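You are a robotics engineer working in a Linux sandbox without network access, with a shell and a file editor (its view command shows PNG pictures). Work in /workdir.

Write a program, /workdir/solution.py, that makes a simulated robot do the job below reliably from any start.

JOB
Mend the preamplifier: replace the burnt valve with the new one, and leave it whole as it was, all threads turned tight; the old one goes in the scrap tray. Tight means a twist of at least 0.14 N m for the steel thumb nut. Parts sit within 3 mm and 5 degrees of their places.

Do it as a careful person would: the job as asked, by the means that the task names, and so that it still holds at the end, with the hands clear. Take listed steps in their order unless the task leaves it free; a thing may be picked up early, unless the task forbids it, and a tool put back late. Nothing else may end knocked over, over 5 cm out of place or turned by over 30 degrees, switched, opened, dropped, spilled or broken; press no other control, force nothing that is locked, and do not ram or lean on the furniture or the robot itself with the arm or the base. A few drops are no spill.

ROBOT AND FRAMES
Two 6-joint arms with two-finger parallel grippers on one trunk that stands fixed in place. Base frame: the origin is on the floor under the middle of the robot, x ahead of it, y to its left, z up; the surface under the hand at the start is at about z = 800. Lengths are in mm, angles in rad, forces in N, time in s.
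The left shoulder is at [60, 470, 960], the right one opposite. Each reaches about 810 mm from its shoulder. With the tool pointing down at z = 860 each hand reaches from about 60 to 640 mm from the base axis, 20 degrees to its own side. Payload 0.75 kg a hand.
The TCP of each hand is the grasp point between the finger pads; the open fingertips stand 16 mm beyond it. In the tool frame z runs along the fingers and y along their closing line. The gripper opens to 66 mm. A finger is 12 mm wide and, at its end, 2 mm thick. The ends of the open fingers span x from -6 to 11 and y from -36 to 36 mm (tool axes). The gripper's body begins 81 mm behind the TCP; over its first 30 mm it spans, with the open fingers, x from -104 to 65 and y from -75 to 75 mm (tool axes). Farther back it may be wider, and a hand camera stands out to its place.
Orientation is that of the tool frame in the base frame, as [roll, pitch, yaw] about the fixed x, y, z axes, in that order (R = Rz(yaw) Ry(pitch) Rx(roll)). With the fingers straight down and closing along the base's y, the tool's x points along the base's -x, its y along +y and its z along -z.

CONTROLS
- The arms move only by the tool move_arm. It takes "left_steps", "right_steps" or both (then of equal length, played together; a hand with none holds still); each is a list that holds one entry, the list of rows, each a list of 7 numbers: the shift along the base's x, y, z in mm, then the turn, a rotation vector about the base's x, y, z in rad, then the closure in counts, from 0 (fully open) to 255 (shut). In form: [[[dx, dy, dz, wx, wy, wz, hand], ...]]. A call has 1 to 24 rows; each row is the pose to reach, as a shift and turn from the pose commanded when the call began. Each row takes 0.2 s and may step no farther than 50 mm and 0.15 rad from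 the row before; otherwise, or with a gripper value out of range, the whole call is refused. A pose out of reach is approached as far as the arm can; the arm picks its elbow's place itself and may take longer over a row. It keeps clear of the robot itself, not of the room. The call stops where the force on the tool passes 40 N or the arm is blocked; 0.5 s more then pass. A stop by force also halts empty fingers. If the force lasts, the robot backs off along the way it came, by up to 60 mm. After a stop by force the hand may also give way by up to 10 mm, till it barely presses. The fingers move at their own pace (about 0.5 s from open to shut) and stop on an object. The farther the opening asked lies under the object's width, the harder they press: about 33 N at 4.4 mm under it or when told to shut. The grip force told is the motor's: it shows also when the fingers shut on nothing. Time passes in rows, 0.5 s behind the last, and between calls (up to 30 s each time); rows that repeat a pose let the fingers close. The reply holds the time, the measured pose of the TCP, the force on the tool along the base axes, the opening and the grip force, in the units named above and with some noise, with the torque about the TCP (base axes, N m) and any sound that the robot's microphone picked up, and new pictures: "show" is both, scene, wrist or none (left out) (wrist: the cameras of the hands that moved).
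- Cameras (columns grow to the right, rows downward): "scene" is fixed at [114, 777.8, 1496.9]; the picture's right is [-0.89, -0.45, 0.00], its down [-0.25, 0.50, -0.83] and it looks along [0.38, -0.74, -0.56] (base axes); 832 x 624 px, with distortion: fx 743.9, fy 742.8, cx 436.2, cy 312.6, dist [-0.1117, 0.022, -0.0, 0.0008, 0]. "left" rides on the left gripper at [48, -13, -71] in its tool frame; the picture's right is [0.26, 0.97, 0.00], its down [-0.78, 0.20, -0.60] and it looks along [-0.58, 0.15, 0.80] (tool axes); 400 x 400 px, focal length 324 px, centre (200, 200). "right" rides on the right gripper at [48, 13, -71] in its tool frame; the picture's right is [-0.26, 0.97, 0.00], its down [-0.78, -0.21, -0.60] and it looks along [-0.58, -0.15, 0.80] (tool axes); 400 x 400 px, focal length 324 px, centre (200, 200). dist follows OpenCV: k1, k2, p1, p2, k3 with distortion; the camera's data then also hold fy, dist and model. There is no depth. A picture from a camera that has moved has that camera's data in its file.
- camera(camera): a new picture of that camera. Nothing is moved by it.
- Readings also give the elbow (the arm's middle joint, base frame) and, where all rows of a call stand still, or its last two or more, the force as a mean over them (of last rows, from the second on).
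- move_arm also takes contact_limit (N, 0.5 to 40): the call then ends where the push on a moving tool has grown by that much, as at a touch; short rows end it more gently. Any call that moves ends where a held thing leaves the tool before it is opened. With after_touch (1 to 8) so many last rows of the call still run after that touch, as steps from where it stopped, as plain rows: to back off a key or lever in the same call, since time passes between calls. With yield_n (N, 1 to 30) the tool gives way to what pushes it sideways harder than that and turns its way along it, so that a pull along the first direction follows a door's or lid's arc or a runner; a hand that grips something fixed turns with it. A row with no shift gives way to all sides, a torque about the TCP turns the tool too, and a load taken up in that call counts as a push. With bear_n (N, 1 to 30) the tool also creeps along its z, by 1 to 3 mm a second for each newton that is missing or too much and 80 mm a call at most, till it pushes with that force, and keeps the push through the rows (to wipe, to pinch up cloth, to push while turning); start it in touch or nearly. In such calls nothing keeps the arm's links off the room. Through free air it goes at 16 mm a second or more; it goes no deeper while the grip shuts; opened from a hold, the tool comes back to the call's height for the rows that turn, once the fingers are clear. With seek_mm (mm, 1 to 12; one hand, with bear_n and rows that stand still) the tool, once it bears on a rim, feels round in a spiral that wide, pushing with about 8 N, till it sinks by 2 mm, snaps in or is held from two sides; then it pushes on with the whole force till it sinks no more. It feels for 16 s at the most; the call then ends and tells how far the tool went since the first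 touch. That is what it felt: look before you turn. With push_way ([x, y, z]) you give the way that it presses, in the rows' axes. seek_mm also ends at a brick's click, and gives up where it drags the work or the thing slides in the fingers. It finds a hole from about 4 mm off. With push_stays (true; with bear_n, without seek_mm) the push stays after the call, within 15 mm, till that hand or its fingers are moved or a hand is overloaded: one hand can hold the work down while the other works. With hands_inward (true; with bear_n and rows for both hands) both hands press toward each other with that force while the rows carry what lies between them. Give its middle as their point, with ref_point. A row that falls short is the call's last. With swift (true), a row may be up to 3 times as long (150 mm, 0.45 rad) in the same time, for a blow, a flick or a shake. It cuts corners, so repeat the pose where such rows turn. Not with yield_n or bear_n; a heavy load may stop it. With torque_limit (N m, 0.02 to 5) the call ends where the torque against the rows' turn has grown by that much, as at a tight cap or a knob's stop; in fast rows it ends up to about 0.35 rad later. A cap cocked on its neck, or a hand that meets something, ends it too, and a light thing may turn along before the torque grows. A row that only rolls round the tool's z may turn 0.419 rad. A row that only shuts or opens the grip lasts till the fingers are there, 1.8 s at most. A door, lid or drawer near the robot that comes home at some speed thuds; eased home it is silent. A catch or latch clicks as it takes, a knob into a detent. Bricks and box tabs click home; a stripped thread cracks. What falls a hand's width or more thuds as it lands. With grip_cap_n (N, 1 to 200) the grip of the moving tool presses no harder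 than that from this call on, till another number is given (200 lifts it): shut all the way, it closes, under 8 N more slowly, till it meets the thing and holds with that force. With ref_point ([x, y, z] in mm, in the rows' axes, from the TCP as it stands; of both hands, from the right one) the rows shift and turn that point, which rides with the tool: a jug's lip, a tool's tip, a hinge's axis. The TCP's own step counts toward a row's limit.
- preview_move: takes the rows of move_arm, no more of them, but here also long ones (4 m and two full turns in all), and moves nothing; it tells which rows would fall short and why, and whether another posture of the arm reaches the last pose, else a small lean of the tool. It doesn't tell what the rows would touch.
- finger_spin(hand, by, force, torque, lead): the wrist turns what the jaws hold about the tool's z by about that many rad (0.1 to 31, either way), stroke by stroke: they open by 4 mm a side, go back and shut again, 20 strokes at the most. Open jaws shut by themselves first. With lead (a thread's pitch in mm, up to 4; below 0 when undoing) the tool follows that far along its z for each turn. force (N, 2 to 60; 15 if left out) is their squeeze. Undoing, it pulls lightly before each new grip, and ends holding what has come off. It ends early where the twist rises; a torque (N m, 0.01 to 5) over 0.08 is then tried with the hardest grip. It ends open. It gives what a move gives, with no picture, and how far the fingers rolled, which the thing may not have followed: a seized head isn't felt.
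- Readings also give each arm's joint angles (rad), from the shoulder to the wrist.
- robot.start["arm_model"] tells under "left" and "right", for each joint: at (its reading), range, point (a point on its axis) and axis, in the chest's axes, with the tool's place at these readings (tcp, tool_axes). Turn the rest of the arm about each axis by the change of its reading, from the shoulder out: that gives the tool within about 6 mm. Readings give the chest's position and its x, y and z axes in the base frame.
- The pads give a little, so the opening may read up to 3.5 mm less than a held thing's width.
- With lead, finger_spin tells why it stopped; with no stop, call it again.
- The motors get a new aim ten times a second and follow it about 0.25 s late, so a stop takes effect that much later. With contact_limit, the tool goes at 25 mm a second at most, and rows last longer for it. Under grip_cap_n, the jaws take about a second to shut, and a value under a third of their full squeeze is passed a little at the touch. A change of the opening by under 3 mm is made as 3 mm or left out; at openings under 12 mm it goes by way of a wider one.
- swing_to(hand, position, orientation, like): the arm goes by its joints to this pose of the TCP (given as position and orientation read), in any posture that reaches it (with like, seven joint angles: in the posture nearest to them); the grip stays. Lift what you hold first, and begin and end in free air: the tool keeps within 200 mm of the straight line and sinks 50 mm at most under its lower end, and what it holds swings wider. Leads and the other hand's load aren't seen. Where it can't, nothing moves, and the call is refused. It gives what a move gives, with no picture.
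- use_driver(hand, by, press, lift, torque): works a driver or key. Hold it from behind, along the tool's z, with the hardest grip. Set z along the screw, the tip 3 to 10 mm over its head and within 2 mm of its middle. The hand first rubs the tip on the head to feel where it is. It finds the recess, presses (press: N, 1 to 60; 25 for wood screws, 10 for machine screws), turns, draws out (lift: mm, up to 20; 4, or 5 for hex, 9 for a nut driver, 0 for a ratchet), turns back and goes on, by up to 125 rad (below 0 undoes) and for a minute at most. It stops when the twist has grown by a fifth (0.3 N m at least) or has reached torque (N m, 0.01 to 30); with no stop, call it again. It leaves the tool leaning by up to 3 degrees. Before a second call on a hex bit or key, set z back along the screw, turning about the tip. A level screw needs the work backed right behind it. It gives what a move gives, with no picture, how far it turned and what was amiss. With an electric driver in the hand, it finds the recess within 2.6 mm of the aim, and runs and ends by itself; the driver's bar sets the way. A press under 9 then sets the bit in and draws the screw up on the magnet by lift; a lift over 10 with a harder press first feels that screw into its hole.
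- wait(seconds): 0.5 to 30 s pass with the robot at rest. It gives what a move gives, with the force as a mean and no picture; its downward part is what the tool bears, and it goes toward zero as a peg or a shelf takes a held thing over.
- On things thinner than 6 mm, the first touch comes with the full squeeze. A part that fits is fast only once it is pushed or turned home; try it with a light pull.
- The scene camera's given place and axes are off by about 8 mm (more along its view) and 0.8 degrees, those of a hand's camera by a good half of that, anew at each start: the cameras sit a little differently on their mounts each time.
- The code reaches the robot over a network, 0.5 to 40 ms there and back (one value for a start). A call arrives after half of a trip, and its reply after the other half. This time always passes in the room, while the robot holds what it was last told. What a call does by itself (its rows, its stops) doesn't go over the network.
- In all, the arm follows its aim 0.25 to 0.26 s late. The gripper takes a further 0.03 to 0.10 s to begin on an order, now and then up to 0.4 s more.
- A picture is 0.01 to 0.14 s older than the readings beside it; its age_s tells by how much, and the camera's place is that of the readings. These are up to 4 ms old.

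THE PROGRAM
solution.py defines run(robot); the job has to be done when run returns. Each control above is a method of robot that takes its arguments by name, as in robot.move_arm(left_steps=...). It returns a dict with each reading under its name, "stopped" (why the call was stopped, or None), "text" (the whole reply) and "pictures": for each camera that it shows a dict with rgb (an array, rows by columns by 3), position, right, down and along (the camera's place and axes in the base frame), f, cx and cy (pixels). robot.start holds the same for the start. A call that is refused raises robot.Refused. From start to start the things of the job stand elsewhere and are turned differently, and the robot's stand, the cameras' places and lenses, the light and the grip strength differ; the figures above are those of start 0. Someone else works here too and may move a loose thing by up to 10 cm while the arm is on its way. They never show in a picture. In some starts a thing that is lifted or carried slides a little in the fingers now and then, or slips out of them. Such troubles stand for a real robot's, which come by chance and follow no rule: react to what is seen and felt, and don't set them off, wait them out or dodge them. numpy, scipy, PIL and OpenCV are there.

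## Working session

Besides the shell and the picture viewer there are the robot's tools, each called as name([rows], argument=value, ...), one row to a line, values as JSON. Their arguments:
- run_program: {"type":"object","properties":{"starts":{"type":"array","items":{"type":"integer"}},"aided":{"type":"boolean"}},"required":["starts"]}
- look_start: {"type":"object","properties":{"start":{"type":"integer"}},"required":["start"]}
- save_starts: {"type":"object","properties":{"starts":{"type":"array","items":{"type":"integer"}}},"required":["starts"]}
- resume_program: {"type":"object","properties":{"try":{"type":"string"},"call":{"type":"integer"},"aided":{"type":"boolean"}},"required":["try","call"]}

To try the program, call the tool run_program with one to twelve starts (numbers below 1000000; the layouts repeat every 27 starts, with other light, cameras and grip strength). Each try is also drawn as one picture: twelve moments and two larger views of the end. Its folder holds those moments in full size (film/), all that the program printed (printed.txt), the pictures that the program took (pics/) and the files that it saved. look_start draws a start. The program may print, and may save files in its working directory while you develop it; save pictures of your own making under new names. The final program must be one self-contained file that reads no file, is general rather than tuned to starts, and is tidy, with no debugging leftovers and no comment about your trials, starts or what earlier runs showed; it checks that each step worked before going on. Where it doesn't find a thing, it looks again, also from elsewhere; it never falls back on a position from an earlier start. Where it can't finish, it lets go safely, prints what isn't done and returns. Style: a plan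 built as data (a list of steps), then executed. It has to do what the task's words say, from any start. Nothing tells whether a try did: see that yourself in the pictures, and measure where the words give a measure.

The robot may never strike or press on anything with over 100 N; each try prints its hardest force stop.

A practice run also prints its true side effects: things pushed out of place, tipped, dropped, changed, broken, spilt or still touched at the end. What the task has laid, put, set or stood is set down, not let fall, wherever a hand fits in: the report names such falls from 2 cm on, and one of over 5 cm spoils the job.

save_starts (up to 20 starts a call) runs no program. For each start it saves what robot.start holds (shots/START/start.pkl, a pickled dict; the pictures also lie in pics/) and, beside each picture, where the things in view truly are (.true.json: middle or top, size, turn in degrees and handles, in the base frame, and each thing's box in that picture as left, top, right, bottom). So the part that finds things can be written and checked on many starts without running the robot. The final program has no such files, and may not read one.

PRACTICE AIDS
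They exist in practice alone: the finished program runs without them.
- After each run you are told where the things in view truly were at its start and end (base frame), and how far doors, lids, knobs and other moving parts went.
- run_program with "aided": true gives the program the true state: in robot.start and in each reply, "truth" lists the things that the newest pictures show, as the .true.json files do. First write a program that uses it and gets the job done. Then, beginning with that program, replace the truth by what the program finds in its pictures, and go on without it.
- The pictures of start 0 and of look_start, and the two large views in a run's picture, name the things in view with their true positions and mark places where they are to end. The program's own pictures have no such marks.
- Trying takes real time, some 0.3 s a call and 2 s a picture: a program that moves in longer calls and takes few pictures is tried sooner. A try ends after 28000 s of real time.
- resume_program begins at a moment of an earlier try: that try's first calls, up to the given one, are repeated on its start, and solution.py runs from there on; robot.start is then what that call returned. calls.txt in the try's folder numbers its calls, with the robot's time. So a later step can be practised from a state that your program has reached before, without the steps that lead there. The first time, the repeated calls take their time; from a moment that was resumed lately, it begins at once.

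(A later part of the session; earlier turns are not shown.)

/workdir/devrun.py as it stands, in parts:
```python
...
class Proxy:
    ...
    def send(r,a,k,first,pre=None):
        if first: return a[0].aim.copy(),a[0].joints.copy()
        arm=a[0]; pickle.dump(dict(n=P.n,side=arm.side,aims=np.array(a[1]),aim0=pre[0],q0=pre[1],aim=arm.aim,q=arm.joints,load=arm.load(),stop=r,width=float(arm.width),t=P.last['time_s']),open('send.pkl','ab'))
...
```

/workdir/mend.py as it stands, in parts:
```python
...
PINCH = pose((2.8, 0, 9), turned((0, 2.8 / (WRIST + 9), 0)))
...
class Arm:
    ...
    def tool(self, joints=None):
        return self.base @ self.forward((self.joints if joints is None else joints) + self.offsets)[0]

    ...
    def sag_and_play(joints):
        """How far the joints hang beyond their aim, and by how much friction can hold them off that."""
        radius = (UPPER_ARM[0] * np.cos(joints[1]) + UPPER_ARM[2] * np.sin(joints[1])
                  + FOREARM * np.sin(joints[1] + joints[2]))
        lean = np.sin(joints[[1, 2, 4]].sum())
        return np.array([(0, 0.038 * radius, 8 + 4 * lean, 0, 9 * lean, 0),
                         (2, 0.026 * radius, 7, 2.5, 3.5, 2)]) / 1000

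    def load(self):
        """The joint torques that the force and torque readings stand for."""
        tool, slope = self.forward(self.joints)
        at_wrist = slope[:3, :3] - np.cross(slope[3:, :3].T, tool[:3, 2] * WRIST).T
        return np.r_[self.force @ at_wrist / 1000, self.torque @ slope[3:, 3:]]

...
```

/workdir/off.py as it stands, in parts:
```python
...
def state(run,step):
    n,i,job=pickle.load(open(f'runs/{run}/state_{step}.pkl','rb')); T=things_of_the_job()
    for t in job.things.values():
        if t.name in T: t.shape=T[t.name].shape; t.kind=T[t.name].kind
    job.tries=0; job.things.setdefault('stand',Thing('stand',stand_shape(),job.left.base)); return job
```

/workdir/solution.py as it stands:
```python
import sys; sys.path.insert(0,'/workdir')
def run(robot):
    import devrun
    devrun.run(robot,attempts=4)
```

```bash
cd /workdir; sed -n '/STEP 1/,$p' runs/059_start56/trace.txt | grep -v roll | cut -c1-200 | tail -70; ls runs/059_start56 runs/059_start56/film
```

```text
 114   192   joint sq 1 0.19 mid [ 85.2  93.5 870.4] z [0.25, 0.97, -0.0] [([31.0, 71.0, 871.0], 90), ([1.0, -90.0, 949.0], 0)]
 114   192   joint    1 0.06 mid [ 85.7  97.9 871.3] z [-0.26, -0.97, 0.01] [([31.0, 71.0, 871.0], 90), ([1.0, -90.0, 949.0], 0)]
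 114   192   joint sq 1 0.19 mid [ 86.7  97.6 870.4] z [-0.26, -0.97, 0.0] [([31.0, 71.0, 871.0], 90), ([1.0, -90.0, 949.0], 0)]
 117   198   sight left 0.9 453 [ 0.8  0.1  0.3 -0.  -0.  -0. ] at [-52.2  12.3 995.7]
 117   198   likely 2.3 [([-52.0, 64.0, 860.0], 90)] [([31.0, 71.0, 871.0], 90), ([1.0, -90.0, 949.0], 0)]
 119   206   sight left 0.87 550 [-1.  -0.  -0.2  0.   0.  -0. ] at [ -23.2   29.4 1026.3]
 119   206   joint    1 0.3 mid [-18.4  36.  954.9] z [0.01, -1.0, 0.04] [([31.0, 71.0, 871.0], 90), ([1.0, -90.0, 949.0], 0)]
 119   206   joint sq 1 0.29 mid [-17.7  36.1 953. ] z [0.02, -1.0, 0.0] [([31.0, 71.0, 871.0], 90), ([1.0, -90.0, 949.0], 0)]
 119   206   joint    1 0.31 mid [-18.4  36.1 955.2] z [-0.03, 1.0, -0.06] [([31.0, 71.0, 871.0], 90), ([1.0, -90.0, 949.0], 0)]
 119   206   joint sq 1 0.29 mid [-15.3  36.2 953. ] z [0.01, 1.0, -0.0] [([31.0, 71.0, 871.0], 90), ([1.0, -90.0, 949.0], 0)]
 121   211   sight left 0.86 308 [-0.1  0.9 -0.2  0.   0.  -0. ] at [ -17.4   35.9 1029.2]
 121   211   joint    2 0.19 mid [-10.1  36.1 949.1] z [-0.03, 1.0, -0.07] [([31.0, 71.0, 871.0], 90), ([1.0, -90.0, 949.0], 0)]
 121   211   joint sq 2 0.19 mid [ -9.2  36.3 953. ] z [-0.01, 1.0, -0.0] [([31.0, 71.0, 871.0], 90), ([1.0, -90.0, 949.0], 0)]
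 121   211   joint    2 0.2 mid [-16.8  35.8 950. ] z [0.03, -1.0, 0.03] [([31.0, 71.0, 871.0], 90), ([1.0, -90.0, 949.0], 0)]
 121   211   joint sq 2 0.19 mid [-17.7  36.1 953. ] z [0.02, -1.0, 0.0] [([31.0, 71.0, 871.0], 90), ([1.0, -90.0, 949.0], 0)]
 124   219   sight left 0.9 104 [ 0.7 -1.   0.2 -0.  -0.  -0. ] at [ 91.6 111.2 945.5]
 124   219   joint    1 0.15 mid [ 87.3 113.2 870.8] z [0.58, -0.81, -0.01] [([31.0, 71.0, 871.0], 90), ([1.0, -90.0, 949.0], 0)]
 124   219   joint sq 1 0.16 mid [ 86.9 113.1 871.5] z [0.57, -0.82, 0.0] [([31.0, 71.0, 871.0], 90), ([1.0, -90.0, 949.0], 0)]
 124   219   joint    1 0.13 mid [ 89.4 113.2 872. ] z [-0.67, 0.74, 0.02] [([31.0, 71.0, 871.0], 90), ([1.0, -90.0, 949.0], 0)]
 124   219   joint sq 1 0.2 mid [ 90.2 113.5 871.5] z [-0.69, 0.72, 0.0] [([31.0, 71.0, 871.0], 90), ([1.0, -90.0, 949.0], 0)]
 126   222   joint    1 0.19 mid [124.4 342.3 825.4] z [-0.75, 0.66, -0.05] [([31.0, 71.0, 871.0], 90), ([1.0, -90.0, 949.0], 0)]
 126   222   joint sq 1 0.13 mid [124.5 342.1 826. ] z [-0.73, 0.68, -0.0] [([31.0, 71.0, 871.0], 90), ([1.0, -90.0, 949.0], 0)]
 126   222   joint    1 0.12 mid [128.1 341.8 826.6] z [0.75, -0.66, -0.09] [([31.0, 71.0, 871.0], 90), ([1.0, -90.0, 949.0], 0)]
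 126   222   joint sq 1 0.1 mid [127.9 342.  826. ] z [0.75, -0.66, -0.0] [([31.0, 71.0, 871.0], 90), ([1.0, -90.0, 949.0], 0)]
 129   229   sight left 0.88 489 [-0.2 -0.2  0.1  0.   0.   0. ] at [-63.4  66.5 973.4]
 129   229   joint    1 0.22 mid [-49.5  64.4 860.6] z [-0.96, 0.0, -0.28] [([31.0, 71.0, 871.0], 90), ([1.0, -90.0, 949.0], 0)]
 129   229   joint sq 1 0.29 mid [-54.2  73.  860. ] z [-1.0, -0.0, 0.0] [([31.0, 71.0, 871.0], 90), ([1.0, -90.0, 949.0], 0)]
 129   229   joint    1 0.16 mid [-52.6  65.  858.7] z [0.97, -0.04, 0.23] [([31.0, 71.0, 871.0], 90), ([1.0, -90.0, 949.0], 0)]
 129   229   joint sq 1 0.32 mid [-57.3  73.1 860. ] z [1.0, 0.09, -0.0] [([31.0, 71.0, 871.0], 90), ([1.0, -90.0, 949.0], 0)]
 132   236   sight left 0.85 197 [ 0.3  0.9 -0.2  0.   0.   0. ] at [-49.7  86.9 988.8]
 132   236   joint    2 0.3 mid [-53.1  77.8 855.7] z [0.99, 0.01, -0.11] [([31.0, 71.0, 871.0], 90), ([1.0, -90.0, 949.0], 0)]
 132   236   joint sq 2 0.22 mid [-52.3  76.8 860. ] z [1.0, -0.05, -0.0] [([31.0, 71.0, 871.0], 90), ([1.0, -90.0, 949.0], 0)]
 132   236   joint    2 0.2 mid [-53.   73.3 856.6] z [-1.0, -0.02, 0.05] [([31.0, 71.0, 871.0], 90), ([1.0, -90.0, 949.0], 0)]
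 132   236   joint sq 2 0.22 mid [-52.8  73.5 860. ] z [-1.0, -0.07, 0.0] [([31.0, 71.0, 871.0], 90), ([1.0, -90.0, 949.0], 0)]
 134   238   sight left 0.86 656 [-0.5  0.5 -0.   0.  -0.   0. ] at [ 67.8  61.7 992.8]
 134   238   likely 1.4 [([102.0, -111.0, 872.0], 90)] [([31.0, 71.0, 871.0], 90), ([1.0, -90.0, 949.0], 0)]
 136   245   sight left 0.68 257 [-0.4 -0.9 -0.1 -0.   0.  -0. ] at [  31.   -81.2 1000.1]
 139   251   sight left 0.82 347 [ 0.   0.6 -0.3  0.   0.   0. ] at [ 52.5 -76.3 975. ]
 139   251   joint    1 0.38 mid [ 58.2 -95.7 869.8] z [0.99, 0.07, -0.1] [([31.0, 71.0, 871.0], 90), ([1.0, -90.0, 949.0], 0)]
 139   251   joint sq 1 0.28 mid [ 58.2 -93.6 870.4] z [1.0, 0.09, -0.0] [([31.0, 71.0, 871.0], 90), ([1.0, -90.0, 949.0], 0)]
 139   251   joint    1 0.32 mid [ 58.9 -95.8 869.5] z [-0.99, 0.13, 0.05] [([31.0, 71.0, 871.0], 90), ([1.0, -90.0, 949.0], 0)]
 139   251   joint sq 1 0.21 mid [ 58.5 -96.7 870.4] z [-0.99, 0.16, 0.0] [([31.0, 71.0, 871.0], 90), ([1.0, -90.0, 949.0], 0)]
 142   262   sight left 0.74 578 [ 0.8 -0.5  0.2 -0.1 -0.  -0.1] at [  35.6  -97.5 1009.5]
 142   262   joint    2 0.19 mid [ 58.5 -94.5 871.4] z [0.98, 0.15, -0.14] [([31.0, 71.0, 871.0], 90), ([1.0, -90.0, 949.0], 0)]
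 142   262   joint sq 2 0.17 mid [ 58.4 -95.  870.4] z [0.99, 0.14, -0.0] [([31.0, 71.0, 871.0], 90), ([1.0, -90.0, 949.0], 0)]
 142   262   joint    2 0.15 mid [ 58.8 -95.8 869.4] z [-0.99, 0.15, 0.05] [([31.0, 71.0, 871.0], 90), ([1.0, -90.0, 949.0], 0)]
 142   262   joint sq 2 0.12 mid [ 58.7 -96.  870.4] z [-0.99, 0.15, 0.0] [([31.0, 71.0, 871.0], 90), ([1.0, -90.0, 949.0], 0)]
 144   267   sight left 0.89 327 [-0.6 -0.3  0.2 -0.  -0.   0. ] at [  18.8   95.9 1028.2]
 144   267   joint    1 0.02 mid [ 19.6 101.7 952.7] z [0.01, 1.0, -0.0] [([31.0, 71.0, 871.0], 90), ([1.0, -90.0, 949.0], 0)]
 144   267   joint sq 1 0.02 mid [ 20.3 101.7 952.8] z [0.01, 1.0, -0.0] [([31.0, 71.0, 871.0], 90), ([1.0, -90.0, 949.0], 0)]
 144   267   joint    1 0.07 mid [ 18.3 101.8 951.4] z [-0.1, -1.0, -0.0] [([31.0, 71.0, 871.0], 90), ([1.0, -90.0, 949.0], 0)]
 144   267   joint sq 1 0.07 mid [ 17.7 101.8 952.8] z [-0.12, -0.99, -0.0] [([31.0, 71.0, 871.0], 90), ([1.0, -90.0, 949.0], 0)]
 146   269   sight left 0.86 264 [-0.2  0.   0.1 -0.  -0.   0. ] at [ 19.9  72.4 981.2]
 148   274   sight left 0.84 764 [ 0.   0.9  0.2 -0.  -0.   0.1] at [ 37.9  85.4 992.8]
 148   274   joint    1 0.73 mid [ 30.9  69.2 870.5] z [-0.98, -0.14, 0.12] [([31.0, 71.0, 871.0], 90), ([1.0, -90.0, 949.0], 0)]
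 148   274   joint sq 1 0.43 mid [ 31.3  69.1 870.4] z [-0.99, -0.13, 0.0] [([31.0, 71.0, 871.0], 90), ([1.0, -90.0, 949.0], 0)]
 148   274   joint    1 0.5 mid [ 31.   69.2 871. ] z [0.98, 0.12, -0.14] [([31.0, 71.0, 871.0], 90), ([1.0, -90.0, 949.0], 0)]
 148   274   joint sq 1 0.47 mid [ 27.7  68.6 870.4] z [0.99, 0.17, -0.0] [([31.0, 71.0, 871.0], 90), ([1.0, -90.0, 949.0], 0)]
 151   285   sight left 0.88 278 [ 1.3 -0.6 -0.  -0.  -0.  -0. ] at [ 32.6  56.8 982.3]
 154   293   sight left 0.79 678 [-0.9  0.1  0.   0.   0.   0. ] at [ 23.3  81.7 996.8]
 156   298   sight left 0.89 282 [ 0.4 -0.4 -0.1 -0.   0.  -0. ] at [ 19.9  58.4 992.4]
 158   304   sight left 0.85 383 [ 0.4  0.7  0.2 -0.  -0.  -0. ] at [ 40.5  62.5 983.4]
 158   304   joint    2 0.69 mid [ 31.1  69.7 871.6] z [-0.97, -0.18, 0.13] [([31.0, 71.0, 871.0], 90), ([1.0, -90.0, 949.0], 0)]
 158   304   joint sq 2 0.51 mid [ 31.4  70.4 870.4] z [-0.98, -0.22, 0.0] [([31.0, 71.0, 871.0], 90), ([1.0, -90.0, 949.0], 0)]
 158   304   joint    2 0.51 mid [ 28.7  69.3 871.7] z [0.98, 0.19, 0.08] [([31.0, 71.0, 871.0], 90), ([1.0, -90.0, 949.0], 0)]
 158   304 MISHAP no hand can get at the left nut
 164   315   sight left 0.86 723 [-1.2 -0.8  0.   0.  -0.   0.1] at [ -27.5   -2.6 1066.3]
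 164   315 MISHAP no hand can get at the left nut
 169   320   sight left 0.87 702 [ 0.1  0.1 -0.1  0.   0.   0. ] at [ -26.1   -2.  1061.2]
 169   320 MISHAP no hand can get at the left nut
runs/059_start56:
calls.txt
film
film.png
follow.pkl
ov
pics
printed.txt
send.pkl
solution.py
state_0.pkl
state_1.pkl
trace.txt

runs/059_start56/film:
00_0s.png
01_20s.png
02_46s.png
03_67s.png
04_84s.png
05_100s.png
06_127s.png
07_151s.png
08_177s.png
09_211s.png
10_280s.png
11_328s.png
```

```bash
cd /workdir; cat t86.py; cat off.py; cat fz.sh res.sh
```

```text
from off import *
import sys,time
rng=np.random.default_rng(0)
for run,step,name in eval(sys.argv[1]):
    job=state(run,step); v=job.things[name]; v.state='fallen'; g=job.ground(v); res={}; t0=time.time()
    w=np.exp(-norm(g[:,:2]-((0,130) if 'nut' in name else (-60,0) if 'burnt' not in name else (-70,-60)),axis=1)/50); w/=w.sum()
    k=0
    while k<int(sys.argv[2]):
        x,y,z=g[rng.choice(len(g),p=w)]; lean=rng.choice([0,90,180] if 'nut' in name else [0,90,90,90,90] if name=='can' else [90])
        v.place=v.resting(x,y,z,rng.uniform(0,7),lean*DEG); P=v.points(v.place)
        if (job.gaps(P+(0,0,1.5),v).min()<=0.01) or np.abs(job.level(v.middle(v.place)[None]+np.array([[6,0,0],[-6,0,0],[0,6,0],[0,-6,0]]))-z).max()>2: continue
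        k+=1
        try:
            if lean==0 and job.choose_grip(v,[v.place])[0]: r='direct'
            else:
                arm,hold=job.rescue_grip(v); r='to%d'%round(lean_of(job.parking(arm,v,hold)[0])/DEG)
        except Mishap: r='FAIL'; print('   fail',name,(float(x),float(y),float(z)),lean,round(heading(v.place[:,2])/DEG))
        res[(int(lean),r)]=res.get((int(lean),r),0)+1
    print(run,name,sorted(res.items()),round(time.time()-t0))
import pickle,numpy as np
import mend as M
from mend import *
np.set_printoptions(precision=1,suppress=True,linewidth=200)
def state(run,step):
    n,i,job=pickle.load(open(f'runs/{run}/state_{step}.pkl','rb')); T=things_of_the_job()
    for t in job.things.values():
        if t.name in T: t.shape=T[t.name].shape; t.kind=T[t.name].kind
    job.tries=0; job.things.setdefault('stand',Thing('stand',stand_shape(),job.left.base)); return job
#!/bin/bash
# usage: fz.sh run step "names" seed
cd /workdir; ./build.sh
cat > solution.py <<G
import sys; sys.path.insert(0,'/workdir')
def run(robot):
    import devrun,fuzz
    devrun.run(robot,resume=('$1',$2),attempts=${5:-2},script=fuzz.make($3,$4))
G
grep "STEP $2 " runs/$1/trace.txt
#!/bin/bash
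# usage: res.sh run step [until] ; prints the call to resume at
cd /workdir; ./build.sh
cat > solution.py <<F
import sys; sys.path.insert(0,'/workdir')
def run(robot):
    import devrun
    devrun.run(robot,resume=('$1',$2),until=${3:-99},attempts=${4:-3})
F
grep "STEP $2 " runs/$1/trace.txt
```

```bash
cd /workdir; ls runs/059_start56/ov | grep -E '^01(48|51|54|56|58)'; python3 - <<'E'
import cv2,numpy as np,glob
fs=sorted(glob.glob('runs/059_start56/ov/01[45]*_amp.jpg'))[-5:]
ims=[cv2.resize(cv2.imread(f),(420,420),interpolation=cv2.INTER_AREA) for f in fs[:3]]
cv2.imwrite('/tmp/a.png',np.hstack(ims))
print(fs)
E
```

```text
0148.amp
0148.joint
0148_amp.jpg
0151.amp
0151_amp.jpg
0154.amp
0154_amp.jpg
0156.amp
0156_amp.jpg
0158.amp
0158.joint
0158_amp.jpg
['runs/059_start56/ov/0148_amp.jpg', 'runs/059_start56/ov/0151_amp.jpg', 'runs/059_start56/ov/0154_amp.jpg', 'runs/059_start56/ov/0156_amp.jpg', 'runs/059_start56/ov/0158_amp.jpg']
```

View /tmp/a.png

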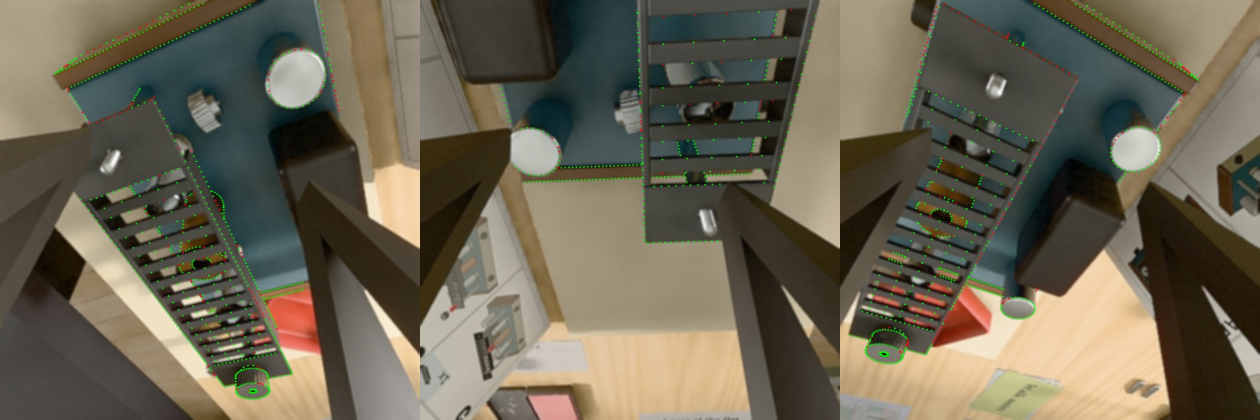

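```bash
cd /workdir; for s in 64 69 79; do echo == $s; sed -n '/STEP 8/,/STEP 9/p' runs/059_start$s/trace.txt | grep -E 'hover|touch|pull|land|MISHAP|settle|enter|slide|release' | cut -c1-170 | head -42; done
```

```text
== 64
 493   712   slide 0.78 [-0.6  0.   0.4  0.   0.1  0.1] err (array([0.9, 0.6, 0.8]), 0)
 495   714   slide 0.76 [-0.3  0.1  0.4  0.1  0.2  0.1] err (array([0.3, 0.5, 1. ]), 0)
 496   715   hover guard left pinch [ -0.1   0.6 952.7] yaw -90 tilt 1 [ 3.3 -2.8  4.4] 51.0 
 503   724   land 4.9 [-0.2  1.1 10.7] [-9.3  9.5 -0.4]
 504   725   pull -9 [ -0.2   0.2 945.3] [-2.6  2.   9.4] 51.0 lifting -10.8
 505   726   pull -9 [ -0.2   0.2 945.2] [ 7.1 -8.5 15.8] 51.0 lifting -11.6
 505   726   touch -5.1 [-1.6 -0.3 -5.1 -0.9  0.9 -0.1] seat [-0.3  1.6]
 505   726   enter guard left pinch [ -0.2   0.2 945.2] yaw -90 tilt 1 [ 7.1 -8.5 15.8] 51.0 
 506   727   pull -9 [ -0.2   0.2 945.2] [ 5.9 -7.9 16.9] 51.0 lifting -13.2
 507   728   pull -9 [ -0.2   0.2 945.3] [-1.2  1.3 12.9] 51.0 lifting -13.8
 508   728   pull -9 [ -0.2   0.2 945.3] [ 0.1  2.7 11. ] 51.0 lifting -11.9
 509   729   pull -9 [ -0.2   0.2 945.3] [-0.6  1.1 10.6] 51.0 lifting -11.2
 509   729 MISHAP the guard catches on the way down
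 517   746   slide 0.77 [ 1.2 -0.  -0.2  0.  -5.2 -0. ] err (array([ 1.3,  0.7, -0. ]), 5)
 519   748   slide 0.79 [-0.7  0.1  0.8  0.   0.2  0.1] err (array([1.3, 1. , 0.6]), 0)
 520   750   hover guard left pinch [ -0.9  -2.3 955.4] yaw -90 tilt 4 [ 1.3 -1.2  4.3] 51.0 
 522   752   land 6.8 [-0.4  0.2  9.6] [-7.5  7.8 -1.3]
 523   753   pull -9 [ -1.   -1.1 939.2] [-0.6  2.8  3.9] 51.0 lifting -5.0
 524   754   pull -9 [ -0.8  -1.2 937.9] [-6.9  8.3  7.5] 51.0 lifting -12.0
 524   754   touch -11.8 [ -0.9  -1.  -11.8  -1.6   1.7   0.2] seat [-1.   0.9]
 524   754   enter guard left pinch [ -0.8  -1.2 937.9] yaw -90 tilt 6 [-6.9  8.3  7.5] 51.0 
 524   754   settle guard left pinch [ -0.8  -1.2 937.9] yaw -90 tilt 6 [-6.9  8.3  7.5] 51.0 
 527   757   release guard left pinch [ -2.7  -0.1 961.9] yaw -90 tilt 6 [ 0.2 -1.  -6.7] 66.1 
== 69
 418   623   slide 0.85 [ 0.1  0.1 -0.1  0.  -0.2  0.2] err (array([ 0.4, -0.5,  0.5]), 0)
 420   624   slide 0.86 [ 0.3  0.  -0.4  0.  -0.2  0.1] err (array([ 0.4, -0.1,  0.9]), 0)
 421   626   hover guard left pinch [  0.9   0.7 955.8] yaw -90 tilt 0 [ 2.9 -3.3  4. ] 51.0 
 424   630   land 5.5 [ 0.1 -0.4 12.9] [-9.6 11.   0.7]
 425   631   pull -9 [ -0.3   0.3 944.3] [ 2.7 -2.4  5.6] 51.2 lifting -4.3
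 426   632   pull -9 [ -0.2   0.4 944.2] [ 2.8 -5.3 13.3] 51.0 lifting -11.2
 426   632   touch -6.3 [-0.3 -0.1 -6.3 -0.3  0.7 -0.3] seat [-0.1  0.3]
 426   632   enter guard left pinch [ -0.2   0.4 944.2] yaw -91 tilt 1 [ 2.8 -5.3 13.3] 51.0 
 427   632   pull -9 [ -0.1   0.5 944.1] [ 8.3 -8.4 16.4] 51.0 lifting -12.2
 428   633   pull -9 [ -0.2   0.6 944.1] [ 8.6 -9.3 17.2] 51.0 lifting -12.7
 429   634   pull -9 [ -0.1   0.5 944. ] [ 3.3 -4.9 14.7] 51.0 lifting -12.7
 430   635   pull -9 [ -0.1   0.5 944. ] [ 5.  -6.1 14.7] 51.0 lifting -11.9
 430   635 MISHAP the guard catches on the way down
 438   652   slide 0.84 [ 0.4  0.1  1.   0.  -5.1 -0.1] err (array([2.2, 1.9, 1.5]), 5)
 440   654   slide 0.80 [ 0.2 -0.  -0.4  0.  -0.2  0. ] err (array([ 2.4,  1.7, -0. ]), 0)
 441   655   hover guard left pinch [  1.5  -1.4 953.5] yaw -90 tilt 5 [ 4.1 -5.9  3.1] 51.0 
 445   660   land 5.5 [-0.3 -0.1 10.8] [-3.5  5.5  0. ]
 446   661   pull -9 [ -1.1  -0.4 939.1] [ 0.7 -1.6  4.8] 51.0 lifting -4.4
 447   662   pull -9 [ -1.   -0.3 936.9] [ 10.2 -12.2  16.1] 51.0 lifting -11.2
 448   663   pull -9 [ -1.   -0.2 936.9] [  9.4 -11.6  16.8] 51.0 lifting -12.2
 448   663   touch -13.0 [ -0.2  -1.1 -13.   -1.    1.3   0. ] seat [-1.1  0.2]
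 448   663   enter guard left pinch [ -1.   -0.2 936.9] yaw -90 tilt 7 [  9.4 -11.6  16.8] 51.0 
 448   663   settle guard left pinch [ -1.   -0.2 936.9] yaw -90 tilt 7 [  9.4 -11.6  16.8] 51.0 
 451   667   release guard left pinch [ -2.3   0.7 958.8] yaw -90 tilt 7 [-11.7  13.4  -5.4] 66.0 
== 79
 398   611   slide 0.91 [-2.  -0.1 -0.2  0.1  0.  -0.1] err (array([-0.7,  2.5,  1.3]), 1)
 400   612   slide 0.92 [-0.5  0.   0.7  0.   0.2 -0. ] err (array([0.1, 0.2, 1.3]), 0)
 401   614   hover guard left pinch [  0.1  -2.7 956. ] yaw -90 tilt 0 [ 14.9 -18.1   2.6] 51.1 
 403   616   land 4.8 [ 0.8  0.3 13.7] [-0.3  0.2  8. ]
 404   617   pull -9 [  1.   -2.6 949.8] [-1.9  1.3 11.2] 51.1 lifting -11.9
 404   617   touch 1.0 [-0.4  0.8  1.  -0.1  0.2  0.1] seat [0.8 0.4]
 407   621   land 5.9 [ 0.1  0.9 13.7] [0.3 0.5 7.2]
 408   622   pull -9 [  0.5  -1.9 949.6] [-2.9  2.2 10.4] 51.1 lifting -11.6
 408   622   touch 0.8 [-0.3  0.   0.8 -0.2  0.1 -0.1] seat [0.4 1. ]
 416   632   land 5.7 [-0.8  0.  13.6] [ 3.6 -2.7  6.9]
 417   632   pull -9 [ -0.5  -2.8 949.7] [-2.3  3.9 10.3] 51.1 lifting -11.8
 417   632   touch 0.9 [-0.2  0.   0.9 -0.4  0.3 -0.2] seat [-0.7  0.1]
 425   642   land 6.3 [ 2.5 -1.9 13.8] [ 3.4 -4.5 10.6]
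 426   643   pull -9 [  2.6  -4.7 949.9] [-2.2  3.5  9.5] 51.1 lifting -10.9
 426   643   touch 1.1 [ 0.8  1.8  1.1 -0.1 -0.1  0.1] seat [ 2.5 -1.8]
 434   652   land 6.7 [ 0.1  1.1 17.3] [-9.2 11.6  4.5]
 435   653   pull -9 [  0.3  -1.9 953.4] [-4.2  5.3  8.1] 51.1 lifting -10.5
 435   653   touch 4.6 [0.8 0.4 4.6 0.  0.3 0.1] seat [0.2 1. ]
 443   663   land 5.8 [1.5 1.9 8.7] [-12.6  17.1  -3.6]
 444   664   pull -9 [  1.5  -0.7 939.4] [0.5 0.5 6.8] 51.1 lifting -6.8
 445   665   pull -9 [  1.7  -0.7 939.3] [ 6.2 -8.  16.6] 51.1 lifting -13.0
 445   665   touch -9.5 [-4.2  2.2 -9.5 -0.4  1.1 -0.2] seat [1.6 2.4]
 445   665   enter guard left pinch [  1.7  -0.7 939.3] yaw -90 tilt 1 [ 6.2 -8.  16.6] 51.1 
 446   666   pull -9 [  1.7  -0.7 939.3] [ 4.7 -6.2 16.1] 51.1 lifting -13.3
 447   666   pull -9 [  1.8  -0.8 939.3] [ 3.9 -5.6 15.2] 51.1 lifting -12.7
 448   667   pull -9 [  1.7  -0.8 939.4] [ 3.8 -4.8 14. ] 51.1 lifting -11.8
 449   668   pull -9 [  1.7  -0.8 939.4] [ 0.1 -1.6 12.2] 51.1 lifting -11.7
 449   668 MISHAP the guard catches on the way down
 457   686   slide 0.95 [ 0.1 -0.  -3.4 -0.1 -0.8  0.1] err (array([ 0.6,  0.9, -2.6]), 1)
 459   687   slide 0.96 [ 0.  0.  0. -0.  0.  0.] err (array([0.4, 0.6, 0.4]), 0)
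 460   689   hover guard left pinch [  1.2  -2.8 960.5] yaw -90 tilt 0 [ 15.6 -20.    2.1] 51.1 
 465   695   land 5.2 [ 0.3  0.6 10.2] [-0.2  0.9  3.3]
 466   696   pull -9 [ -0.2  -1.1 940.8] [-4.3  6.7  2.4] 51.1 lifting -5.2
 467   697   pull -9 [ -0.3  -0.9 939. ] [  8.4 -11.5  16.4] 51.1 lifting -11.5
 468   698   pull -9 [ -0.2  -0.9 939. ] [-6.4  7.4  9.2] 51.1 lifting -12.6
 468   698   touch -13.1 [ -2.4  -0.6 -13.1  -1.1   1.3   0.1] seat [-0.6  2.4]
 468   698   enter guard left pinch [ -0.2  -0.9 939. ] yaw -90 tilt 2 [-6.4  7.4  9.2] 51.1 
 468   698   settle guard left pinch [ -0.2  -0.9 939. ] yaw -90 tilt 2 [-6.4  7.4  9.2] 51.1 
 471   701   release guard left pinch [ -1.1  -0.7 960.4] yaw -90 tilt 2 [-13.8  16.   -4. ] 65.9 
```

```bash
cd /workdir; sed -n '/STEP 10/,/STEP 11/p' runs/059_start64/trace.txt | cut -c1-190 | awk '$1>=670 && $1<=730' | head -90
```

```text
 671   973   sight left 0.78 96 [ 1.6 -0.1  0.2 -0.  -0.   0.3] at [   4.2  -93.3 1003.5]
 671   973   slide 0.67 [-0.3  0.  -0.1  0.   0.  -0. ] err (array([ 0.2,  0.6, -0.3]), 3)
 673   974   sight left 0.79 99 [ 0.1  0.  -0.2  0.   0.   0. ] at [  0.2 -92.9 984.2]
 673   974   slide 0.62 [-0.1  0.   0.3 -0.  -0.5 -0. ] err (array([-0.2,  0.3, -0. ]), 0)
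 674   976   hover right nut left pinch [  0.3 -90.3 968.1] yaw -53 tilt 1 [-5.7  9.1 -0.1] 20.6 
 680   983   trim [-4.1 -2.7  3.4  0.1  0.   0.1] -> [0.4 0.8 0.9 0.1 0.1 0.7] 6 False
 681   984   land 2.9 [ 4.3  3.9 11.9] [-8.7  9.8  0.6]
 682   985   pull -9 [  4.7 -86.7 965.7] [-4.   6.1  8.8] 20.6 lifting -11.7
 682   985   touch 0.9 [-0.6  0.7  0.9 -0.   0.   0.8] seat [4.2 3.9]
 687   991   trim [ 3.2  2.1  8.2 -0.9 -0.7  0.1] -> [ 0.5 -0.   3.2 -0.2 -0.1 -0.5] 4 True
 688   992   land 5.2 [0.9 0.  8.4] [ 2.7 -4.6  3.9]
 689   993   pull -9 [  1.3 -89.7 959.5] [ 5.3 -5.1 12.1] 20.3 lifting -9.5
 690   994   pull -9 [  1.4 -89.7 959.4] [-6.2  7.1  7.7] 20.3 lifting -11.3
 690   994   touch -6.3 [-0.3  1.3 -6.3  0.1  0.5 -0.6] seat [0.9 1. ]
 690   994   enter right nut left pinch [  1.4 -89.7 959.4] yaw -54 tilt 1 [-6.2  7.1  7.7] 20.3 
 690   994   settle right nut left pinch [  1.4 -89.7 959.4] yaw -54 tilt 1 [-6.2  7.1  7.7] 20.3 
 691   996   roll -1.571   [  1.  -89.9 959. ] [-9.2 11.4 -4. ] twist 0.04 20.3 q6 -1.594
 694  1004   roll -3.142   [  2.5 -88.9 959.4] [1.  0.5 4.7] twist 0.1 19.4 q6 -1.579
 699  1013   roll -3.142   [  2.3 -89.  957.3] [-4.5  8.9  1.6] twist 0.03 19.4 q6 -1.573
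 701  1016   sight left 0.57 278 [-1.  -1.   0.1  0.   0.  -0.1] at [  2.  -87.7 963.4]
 703  1020   roll -3.142   [  0.1 -91.3 958.4] [ 3.6 -4.4  7.2] twist 0.03 19.4 q6 -1.573
 711  1033   roll -3.142   [ -0.4 -90.4 956.5] [-10.5  15.    0.8] twist 0.09 19.4 q6 -1.576
 712  1037    ! stopped in row 10 (left hand): the arm was blocked; the commanded pose is now the measured one
 712  1037 MISHAP stopped in row 10 (left hand): the arm was blocked; the commanded pose is now the measured one
 717  1043   sight left 0.68 591 [16.4  2.4  0.2 -0.   0.  -9.6] at [ -18.8   -1.4 1060.6]
 719  1047   sight left 0.63 285 [-0.5 -0.3 -0.2  0.  -0.  -0. ] at [  -1.7  -91.7 1015.5]
 719  1047   thing 0.45 98 [ 0.1 -0.2  0.3 -0.   0.   0. ] mid [  0.1 -90.2 952.3] lean 0 
 721  1049   sight left 0.53 215 [ 0.1 -0.3 -0.1  0.  -0.  -0. ] at [  2.2 -93.2 982.1]
 721  1049   thing 0.59 98 [-0.5 -0.1  0.4 -0.   0.   0. ] mid [ -0.4 -90.3 952.7] lean 0 
 723  1051   trim [ 1.5 -0.8 -0.8 -0.4 -0.4 -0.1] -> [ 1.   1.1 -0.5  0.1 -0.1 -0. ] 2 False
 729  1058   trim [ 0.4 -0.4  1.7 -0.1 -0.  -0. ] -> [ 0.1 -0.4 -0.9  0.4  0.3  0. ] 5 True
 730  1059   take right nut left pinch [ -0.7 -90.4 952.9] yaw -62 tilt 1 [ 6.3 -8.5  1.6] 30.7 [([357.0, 209.0, 949.0], -17.0, 0), ([385.0, 31.0, 952.0], 116.0, 0)]
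```

```bash
cd /workdir; sed -n '/STEP 10/,/STEP 11/p' runs/059_start69/trace.txt | cut -c1-190 | awk '$1>=690 && $1<=730' | head -60; echo; sed -n '/STEP 10/,/STEP 11/p' runs/059_start59/trace.txt | cut -c1-190 | awk '$1>=640 && $1<=668' | head -60
```

```text
 693   980   roll -3.142   [  1.5 -92.2 957.6] [-11.3 -17.2  -0.2] twist 0.05 19.8 q6 1.575
 697   987   roll -3.142   [  2.1 -92.4 957.5] [-14.1 -19.5   0.2] twist 0.02 19.5 q6 1.571
 699   990   sight right 0.6 229 [ 0.2  0.2  0.4 -0.  -0.  -0. ] at [ -2.7 -87.4 957.3]
 703   996   roll -3.142   [  3.2 -92.4 955.8] [-12.4 -18.3  -0.1] twist 0.04 19.5 q6 1.584
 706  1003   roll -3.142   [  4.  -93.  955.6] [ -7.3 -11.8  -0.1] twist 0.05 19.2 q6 1.573
 710  1011   roll -3.142   [  3.5 -92.7 954.3] [-5.8 -8.7  0.1] twist 0.04 19.5 q6 1.577
 713  1019   roll -3.142   [  4.1 -93.2 955.6] [-0.8 -1.6  3.3] twist 0.05 19.5 q6 1.577
 715  1022   sight right 0.52 233 [-0.8 -0.4 -0.1 -0.   0.  -0.1] at [ -6.8 -85.8 961.8]
 721  1029 MISHAP the fingers do not get round the right nut
 727  1040   sight right 0.74 596 [-1.4  1.9  0.1  0.  -0.  -0.8] at [ -53.3  -74.7 1067.7]
 729  1044   sight right 0.75 474 [ 0.  -0.4  0.1  0.  -0.   0.1] at [  -0.   -89.6 1015.7]
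 729  1044   thing 0.74 99 [-0.5 -0.3  0.8  0.  -0.  -0. ] mid [ -0.5 -90.3 952. ] lean 0 

 641   902   trim [-3.9 -3.   4.8  0.4  0.2  0.1] -> [-0.1  0.3  2.9  0.5  0.3  0.7] 4 True
 642   904   land 4.9 [ 4.2  3.2 12.9] [ 6.4 -8.5 12. ]
 643   905   pull -9 [  4.7 -87.4 967.6] [-7.8 11.1  8.1] 20.5 lifting -13.5
 643   905   touch 1.8 [-0.   0.4  1.8  0.1  0.8  0.8] seat [4.3 3.3]
 646   908   trim [ 3.5  3.1  7.6 -0.3 -0.  -0.2] -> [ 0.3 -0.4  4.7 -0.1  0.3 -0.8] 2 True
 647   910   land 6.7 [ 0.5 -0.7  8. ] [-7.9 10.8 -2.2]
 648   911   pull -9 [  0.5 -91.3 961. ] [-7.5  9.6  5.8] 19.5 lifting -10.5
 649   912   pull -9 [  0.4 -91.4 961. ] [-9.8 12.3  6.9] 19.5 lifting -13.0
 649   912   touch -6.5 [ 0.5 -0.6 -6.5 -0.2  1.2 -0.9] seat [-0.2 -0.7]
 649   912   enter right nut left pinch [  0.4 -91.4 961. ] yaw -54 tilt 1 [-9.8 12.3  6.9] 19.5 
 649   912   settle right nut left pinch [  0.4 -91.4 961. ] yaw -54 tilt 1 [-9.8 12.3  6.9] 19.5 
 650   913   roll -1.571   [  1.1 -91.3 960.8] [-8.1 11.4 -3.6] twist 0.03 19.5 q6 -1.584
 656   924    ! stopped in row 9 (left hand): the torque grew by the amount asked; the commanded pose is now the measured one
 656   924   roll -3.142 STOP  [ -0.1 -91.8 959.7] [ 12.9 -17.1   8.6] twist -0.04 19.5 q6 -0.92
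 658   926   sight left 0.41 218 [0. 0. 0. 0. 0. 0.] at [  1.5 -91.8 967.7]
 658   926   sight left 0.51 217 [0. 0. 0. 0. 0. 0.] at [  1.5 -91.8 967.7]
 658   926 MISHAP the amplifier is not where it was
 663   932   sight left 0.77 652 [-0.1 -0.  -0.   0.   0.1  0.2] at [ -34.2   -1.7 1065.8]
 665   936   sight left 0.57 283 [ 0.3  0.2 -0.1  0.   0.   0. ] at [   0.9  -89.9 1017.9]
 665   936   thing 0.53 99 [ 0.2 -0.2  0.3  0.   0.   0. ] mid [  0.2 -90.2 953.6] lean 0 
 667   937   sight left 0.59 223 [ 0.2  0.2 -0.2  0.   0.  -0. ] at [  2.7 -91.7 983.8]
 667   937   thing 0.76 98 [-0.4  0.1  1.  -0.  -0.   0. ] mid [ -0.1 -90.  954.6] lean 0 
```

```bash
cd /workdir; cat > t90.py <<'E'
from off import *
import sys
run,step,a,b=sys.argv[1],int(sys.argv[2]),int(sys.argv[3]),int(sys.argv[4])
job=state(run,step)
f=open(f'runs/{run}/send.pkl','rb'); R=[]
while True:
    try: R.append(pickle.load(f))
    except EOFError: break
np.set_printoptions(precision=1,suppress=True,linewidth=220)
for r in R:
    if a<=r['n']<=b:
        arm=job.left if r['side']=='left' else job.right
        sag,play=arm.sag_and_play(r['q'])
        p=(arm.tool(r['q'])@PINCH)[:3,3]; pa=(arm.tool(r['aim']+sag)@PINCH)[:3,3]
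        print(r['n'],round(r['t'],1),len(r['aims']),'pinch',p,'aim',pa,'q6',round(r['q'][5],2),'aim6',round(r['aims'][-1][5],2),'load',np.round(r['load'],2),'w',r['width'],(r['stop'] or '')[:40])
E
python3 t90.py 059_start64 10 690 716; grep -E '^ *(711|712)\b' runs/059_start64/calls.txt | cut -c1-400
```

```text
690 994.2 2 pinch [ -0.3 -89.7 959.4] aim [ -1.9 -87.4 940.7] q6 -0.04 aim6 -0.04 load [ 0.4 -6.2 -2.7  0.  -0.3  0. ] w 20.3 
691 995.7 5 pinch [ -0.7 -89.8 959. ] aim [ -1.8 -88.8 953.7] q6 -1.59 aim6 -1.61 load [ 0.3 -0.8  0.5 -0.2 -0.5  0. ] w 20.3 
692 998.9 10 pinch [  0.6 -89.9 957.9] aim [ -0.4 -88.  954.2] q6 1.55 aim6 1.55 load [-0.1 -0.2 -0.3  0.1 -0.3 -0. ] w 31.3 
693 1000.0 3 pinch [ -0.9 -90.6 959.9] aim [ -1.4 -91.4 971.3] q6 1.55 aim6 1.55 load [-0.4  2.9  0.2 -0.1  0.2 -0. ] w 31.3 
694 1003.8 10 pinch [  0.9 -88.9 959.3] aim [ -2.8 -90.7 953.4] q6 -1.58 aim6 -1.59 load [-0.6 -2.6 -1.4 -0.3 -0.1  0.1] w 19.4 
695 1006.7 10 pinch [ -1.2 -88.4 954.7] aim [ -1.5 -89.8 953.5] q6 1.55 aim6 1.56 load [-0.5 -0.8  0.9 -0.1 -0.3  0. ] w 31.3 
696 1007.8 3 pinch [ -2.5 -92.2 959.5] aim [ -2.  -92.3 969.3] q6 1.55 aim6 1.55 load [ 0.   3.6 -0.1  0.1  0.3  0. ] w 31.3 
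697 1009.0 3 pinch [ -1.6 -89.9 956.1] aim [ -0.4 -88.8 957.2] q6 1.56 aim6 1.55 load [ 0.4  0.6  0.3 -0.1 -0.3 -0. ] w 31.3 
698 1010.1 3 pinch [ -1.1 -90.4 957.3] aim [ -0.6 -91.  969.5] q6 1.56 aim6 1.56 load [-0.   3.3  2.   0.1 -0.3 -0. ] w 31.3 
699 1012.6 10 pinch [  0.7 -89.  957.2] aim [ -3.1 -90.6 950.9] q6 -1.57 aim6 -1.58 load [-1.  -2.9 -0.9 -0.3 -0.   0. ] w 19.4 
700 1015.6 10 pinch [ -1.3 -89.  954.3] aim [ -1.7 -89.6 950.9] q6 1.55 aim6 1.56 load [-0.2 -1.6  0.6 -0.  -0.3  0. ] w 31.3 
702 1016.8 3 pinch [ -0.2 -89.6 958.5] aim [  0.6 -90.  969.2] q6 1.56 aim6 1.56 load [ 0.   2.5  1.1  0.1  0.1 -0. ] w 31.3 
703 1020.2 10 pinch [ -0.5 -90.2 958.2] aim [ -2.2 -89.8 952. ] q6 -1.57 aim6 -1.58 load [-0.1 -2.8 -1.9 -0.3 -0.3  0. ] w 19.4 
704 1023.3 10 pinch [ -0.9 -88.9 952.1] aim [ -0.9 -88.9 951.9] q6 1.55 aim6 1.56 load [-0.2 -0.7  0.6  0.  -0.3 -0. ] w 31.6 
705 1024.5 3 pinch [ -0.2 -90.7 960. ] aim [  0.2 -90.3 970.3] q6 1.55 aim6 1.55 load [0.3 3.5 0.2 0.1 0.2 0. ] w 31.6 
706 1025.6 3 pinch [ -0.9 -89.4 955.8] aim [ -0.5 -88.7 956.7] q6 1.55 aim6 1.55 load [ 0.3  0.5 -1.  -0.1  0.1  0. ] w 31.6 
707 1026.7 3 pinch [ -0.9 -88.5 957.3] aim [ -0.8 -89.3 967.9] q6 1.55 aim6 1.55 load [-0.   3.2  1.4  0.1 -0.3 -0. ] w 31.6 
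708 1027.9 3 pinch [ -0.3 -90.1 955.4] aim [  0.3 -89.9 957.4] q6 1.55 aim6 1.55 load [ 0.4  1.4 -0.7 -0.1  0.3  0. ] w 31.6 
709 1029.0 3 pinch [ -0.4 -90.  955.3] aim [ -0.5 -89.8 959.2] q6 1.55 aim6 1.55 load [ 0.1  1.3  0.7 -0.1 -0.3  0. ] w 31.6 
710 1030.2 3 pinch [ -1.1 -89.3 955.6] aim [ -0.6 -89.8 959.5] q6 1.55 aim6 1.55 load [ 0.1  1.   1.4 -0.1 -0.3  0. ] w 31.6 
711 1033.2 10 pinch [ -1.  -89.3 956.3] aim [ -3.2 -89.4 949.2] q6 -1.58 aim6 -1.58 load [-0.4 -4.2 -0.9 -0.3 -0.4  0.1] w 19.4 
712 1036.8 10 pinch [  4.  -85.3 948.9] aim [  2.8 -87.7 950.7] q6 1.3 aim6 1.56 load [-1.   0.5  0.2  0.1  0.4 -0.2] w 32.8 stopped in row 10 (left hand): the arm w
713 1037.8 2 pinch [  4.1 -85.5 948.3] aim [  3.6 -85.7 949.2] q6 1.29 aim6 1.3 load [-0.2  0.3  0.  -0.  -0.1 -0.1] w 32.8 
714 1038.7 1 pinch [  0.6 -89.9 948.2] aim [  2.6 -87.2 948.8] q6 1.29 aim6 1.3 load [ 0.3  0.3 -0.3 -0.  -0.1 -0.1] w 44.7 
715 1040.4 6 pinch [   4.7  -90.3 1017.1] aim [   3.2  -89.2 1032.5] q6 1.29 aim6 1.29 load [ 0.1  3.7  1.7  0.1 -0.3  0. ] w 44.7 
716 1043.2 11 pinch [ -38.    -1.2 1051.6] aim [ -39.     1.4 1059.1] q6 0.57 aim6 0.57 load [ 0.1  3.5 -0.6 -0.1 -0.3  0. ] w 44.7 
711 1033.2 s move_arm
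712 1036.8 s move_arm
```

```bash
cd /workdir; python3 t90.py 059_start69 10 700 723
```

```text
700 991.5 3 pinch [ -0.5 -92.9 960.7] aim [ -1.1 -91.9 971.2] q6 -1.55 aim6 -1.55 load [ 0.4  3.4  0.5  0.1  0.2 -0. ] w 31.5 
701 992.6 3 pinch [ -1.7 -91.1 952. ] aim [ -2.3 -90.5 948.6] q6 -1.55 aim6 -1.55 load [ 0.  -1.4  0.9  0.1 -0.3 -0.1] w 31.5 
702 993.7 3 pinch [ -1.3 -90.6 955.8] aim [ -1.6 -91.  968.5] q6 -1.55 aim6 -1.55 load [-0.4  3.6  1.1  0.1 -0.  -0. ] w 31.5 
703 996.3 10 pinch [  1.  -94.1 955.5] aim [ -0.7 -92.8 949.1] q6 1.58 aim6 1.59 load [-0.4 -4.4 -0.8  0.  -0.2 -0. ] w 19.5 
704 999.3 10 pinch [ -0.4 -91.1 952.4] aim [ -1.7 -91.6 949.5] q6 -1.55 aim6 -1.56 load [ 0.2 -0.4 -0.1  0.  -0.2  0. ] w 31.5 
705 1000.4 3 pinch [ -2.  -90.6 956.4] aim [ -2.4 -91.3 967.4] q6 -1.55 aim6 -1.55 load [-0.5  4.   0.4 -0.1  0.  -0. ] w 31.5 
706 1003.3 10 pinch [  1.9 -94.8 955.3] aim [ -1.3 -92.7 949.8] q6 1.57 aim6 1.59 load [-0.6 -2.7 -0.5 -0.1 -0.2 -0.1] w 19.2 
707 1006.5 10 pinch [ -3.5 -91.9 951.2] aim [ -2.6 -91.6 949.6] q6 -1.55 aim6 -1.56 load [ 0.2 -1.2  0.7 -0.  -0.3  0. ] w 31.2 
708 1007.6 3 pinch [ -1.8 -90.9 958.2] aim [ -0.4 -91.1 970.2] q6 -1.55 aim6 -1.55 load [ 0.1  3.9  1.6 -0.1 -0.1  0. ] w 31.2 
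709 1008.8 3 pinch [ -1.4 -91.4 954.4] aim [ -2.  -91.  949.1] q6 -1.56 aim6 -1.55 load [-0.3 -1.8 -0.6  0.1  0.1 -0. ] w 31.2 
710 1011.4 10 pinch [  1.3 -94.4 954. ] aim [ -0.7 -93.5 948. ] q6 1.58 aim6 1.58 load [-0.2 -2.1 -0.4 -0.1 -0.3 -0. ] w 19.5 
711 1014.5 10 pinch [ -2.8 -91.9 948.6] aim [ -2.  -92.2 947.9] q6 -1.55 aim6 -1.56 load [-0.1 -0.3 -0.2  0.1  0.2  0. ] w 31.5 
712 1015.6 3 pinch [ -2.5 -91.1 955.9] aim [ -1.5 -90.3 969. ] q6 -1.56 aim6 -1.55 load [-0.3  4.1  1.7 -0.   0.1  0. ] w 31.5 
713 1019.1 10 pinch [  2.  -95.  955.3] aim [ -1.6 -93.4 949.4] q6 1.58 aim6 1.58 load [-0.2 -2.2 -1.  -0.1 -0.2 -0.1] w 19.5 
714 1022.2 10 pinch [ -4.7 -90.8 952.3] aim [ -2.9 -92.1 949.3] q6 -1.56 aim6 -1.56 load [ 0.4 -1.8  0.7  0.  -0.2 -0. ] w 31.5 
716 1023.4 3 pinch [ -2.6 -89.4 959.7] aim [  0.3 -90.5 956.6] q6 -1.55 aim6 -1.55 load [ 0.2 -1.6  0.1  0.1  0.3 -0. ] w 31.5 
717 1024.6 3 pinch [ -2.  -90.  953.8] aim [ -0.2 -91.4 949.1] q6 -1.55 aim6 -1.55 load [ 0.2 -1.5  0.9 -0.1 -0.3 -0. ] w 31.5 
718 1025.7 3 pinch [ -1.5 -90.4 957.1] aim [  0.3 -91.7 966.9] q6 -1.55 aim6 -1.55 load [ 0.5  3.3  1.8 -0.  -0.3 -0. ] w 31.5 
719 1026.8 3 pinch [ -0.3 -91.  953. ] aim [  0.3 -91.9 948.9] q6 -1.56 aim6 -1.55 load [ 0.3 -1.9  0.7 -0.1 -0.3  0.1] w 31.5 
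720 1027.9 3 pinch [  0.5 -89.9 958.4] aim [ -0. -91. 969.] q6 -1.56 aim6 -1.56 load [ 0.3  3.5 -0.2 -0.   0.3  0. ] w 31.5 
721 1029.2 3 pinch [ -1.1 -92.3 951.4] aim [ -0.9 -91.6 954.4] q6 -1.56 aim6 -1.56 load [-0.1  1.6 -0.7 -0.1  0.3 -0. ] w 31.5 
722 1030.1 2 pinch [ -0.7 -92.  951.5] aim [ -1.  -92.3 951.5] q6 -1.56 aim6 -1.56 load [ 0.   0.3 -0.4  0.1 -0.   0. ] w 31.5 
723 1031.0 1 pinch [ -1.1 -92.6 949. ] aim [ -1.  -92.3 951.5] q6 -1.56 aim6 -1.56 load [-0.2  1.3 -0.8  0.1  0.3 -0. ] w 43.5 
```

```bash
cd /workdir; for f in runs/*/trace.txt; do awk -v f=$f '/STEP/{s=$4" "$5" "$6" "$7} /MISHAP.*(left the tool|no longer in the hand|did not come along)/{print f, s, $1, $2}' $f; done | sed 's#runs/##;s#/trace.txt##' | tail -40; ls runs | sed 's/_start.*//' | uniq -c | tr '\n' ' '
```

```text
024_start0 2 take_off right nut 220 357
029_start19 2 take_off right nut 184 313
036_start0 10 put_on right nut 660 982
037_start18 8 put_on guard  383 594
037_start24 1 take_off left nut 94 168
041_start13  388 610
054_start9  846 1247
054_start9  962 1416
057_start60 8 put_on guard  403 603
057_start60 8 put_on guard  404 604
059_start56 1 take_off left nut 99 169
059_start71 8 put_on guard  428 641
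      1 003       1 004       3 005       1 006       1 007       1 008       1 009       1 010       1 011       1 012       1 013       1 014       1 015       1 016       1 017       1 018       1 019       1 020       1 021       4 022       1 023       6 024       1 025       1 026       1 027       1 028       4 029       4 030       1 031       1 032       1 033       1 034       1 035       1 036       4 037       1 038       1 039       1 040       1 041       1 042       2 043       1 044       3 045       1 046       1 047       1 048       1 049       1 050       1 051       1 052       1 053       1 054       1 055       1 056       6 057       3 058      12 059 
```

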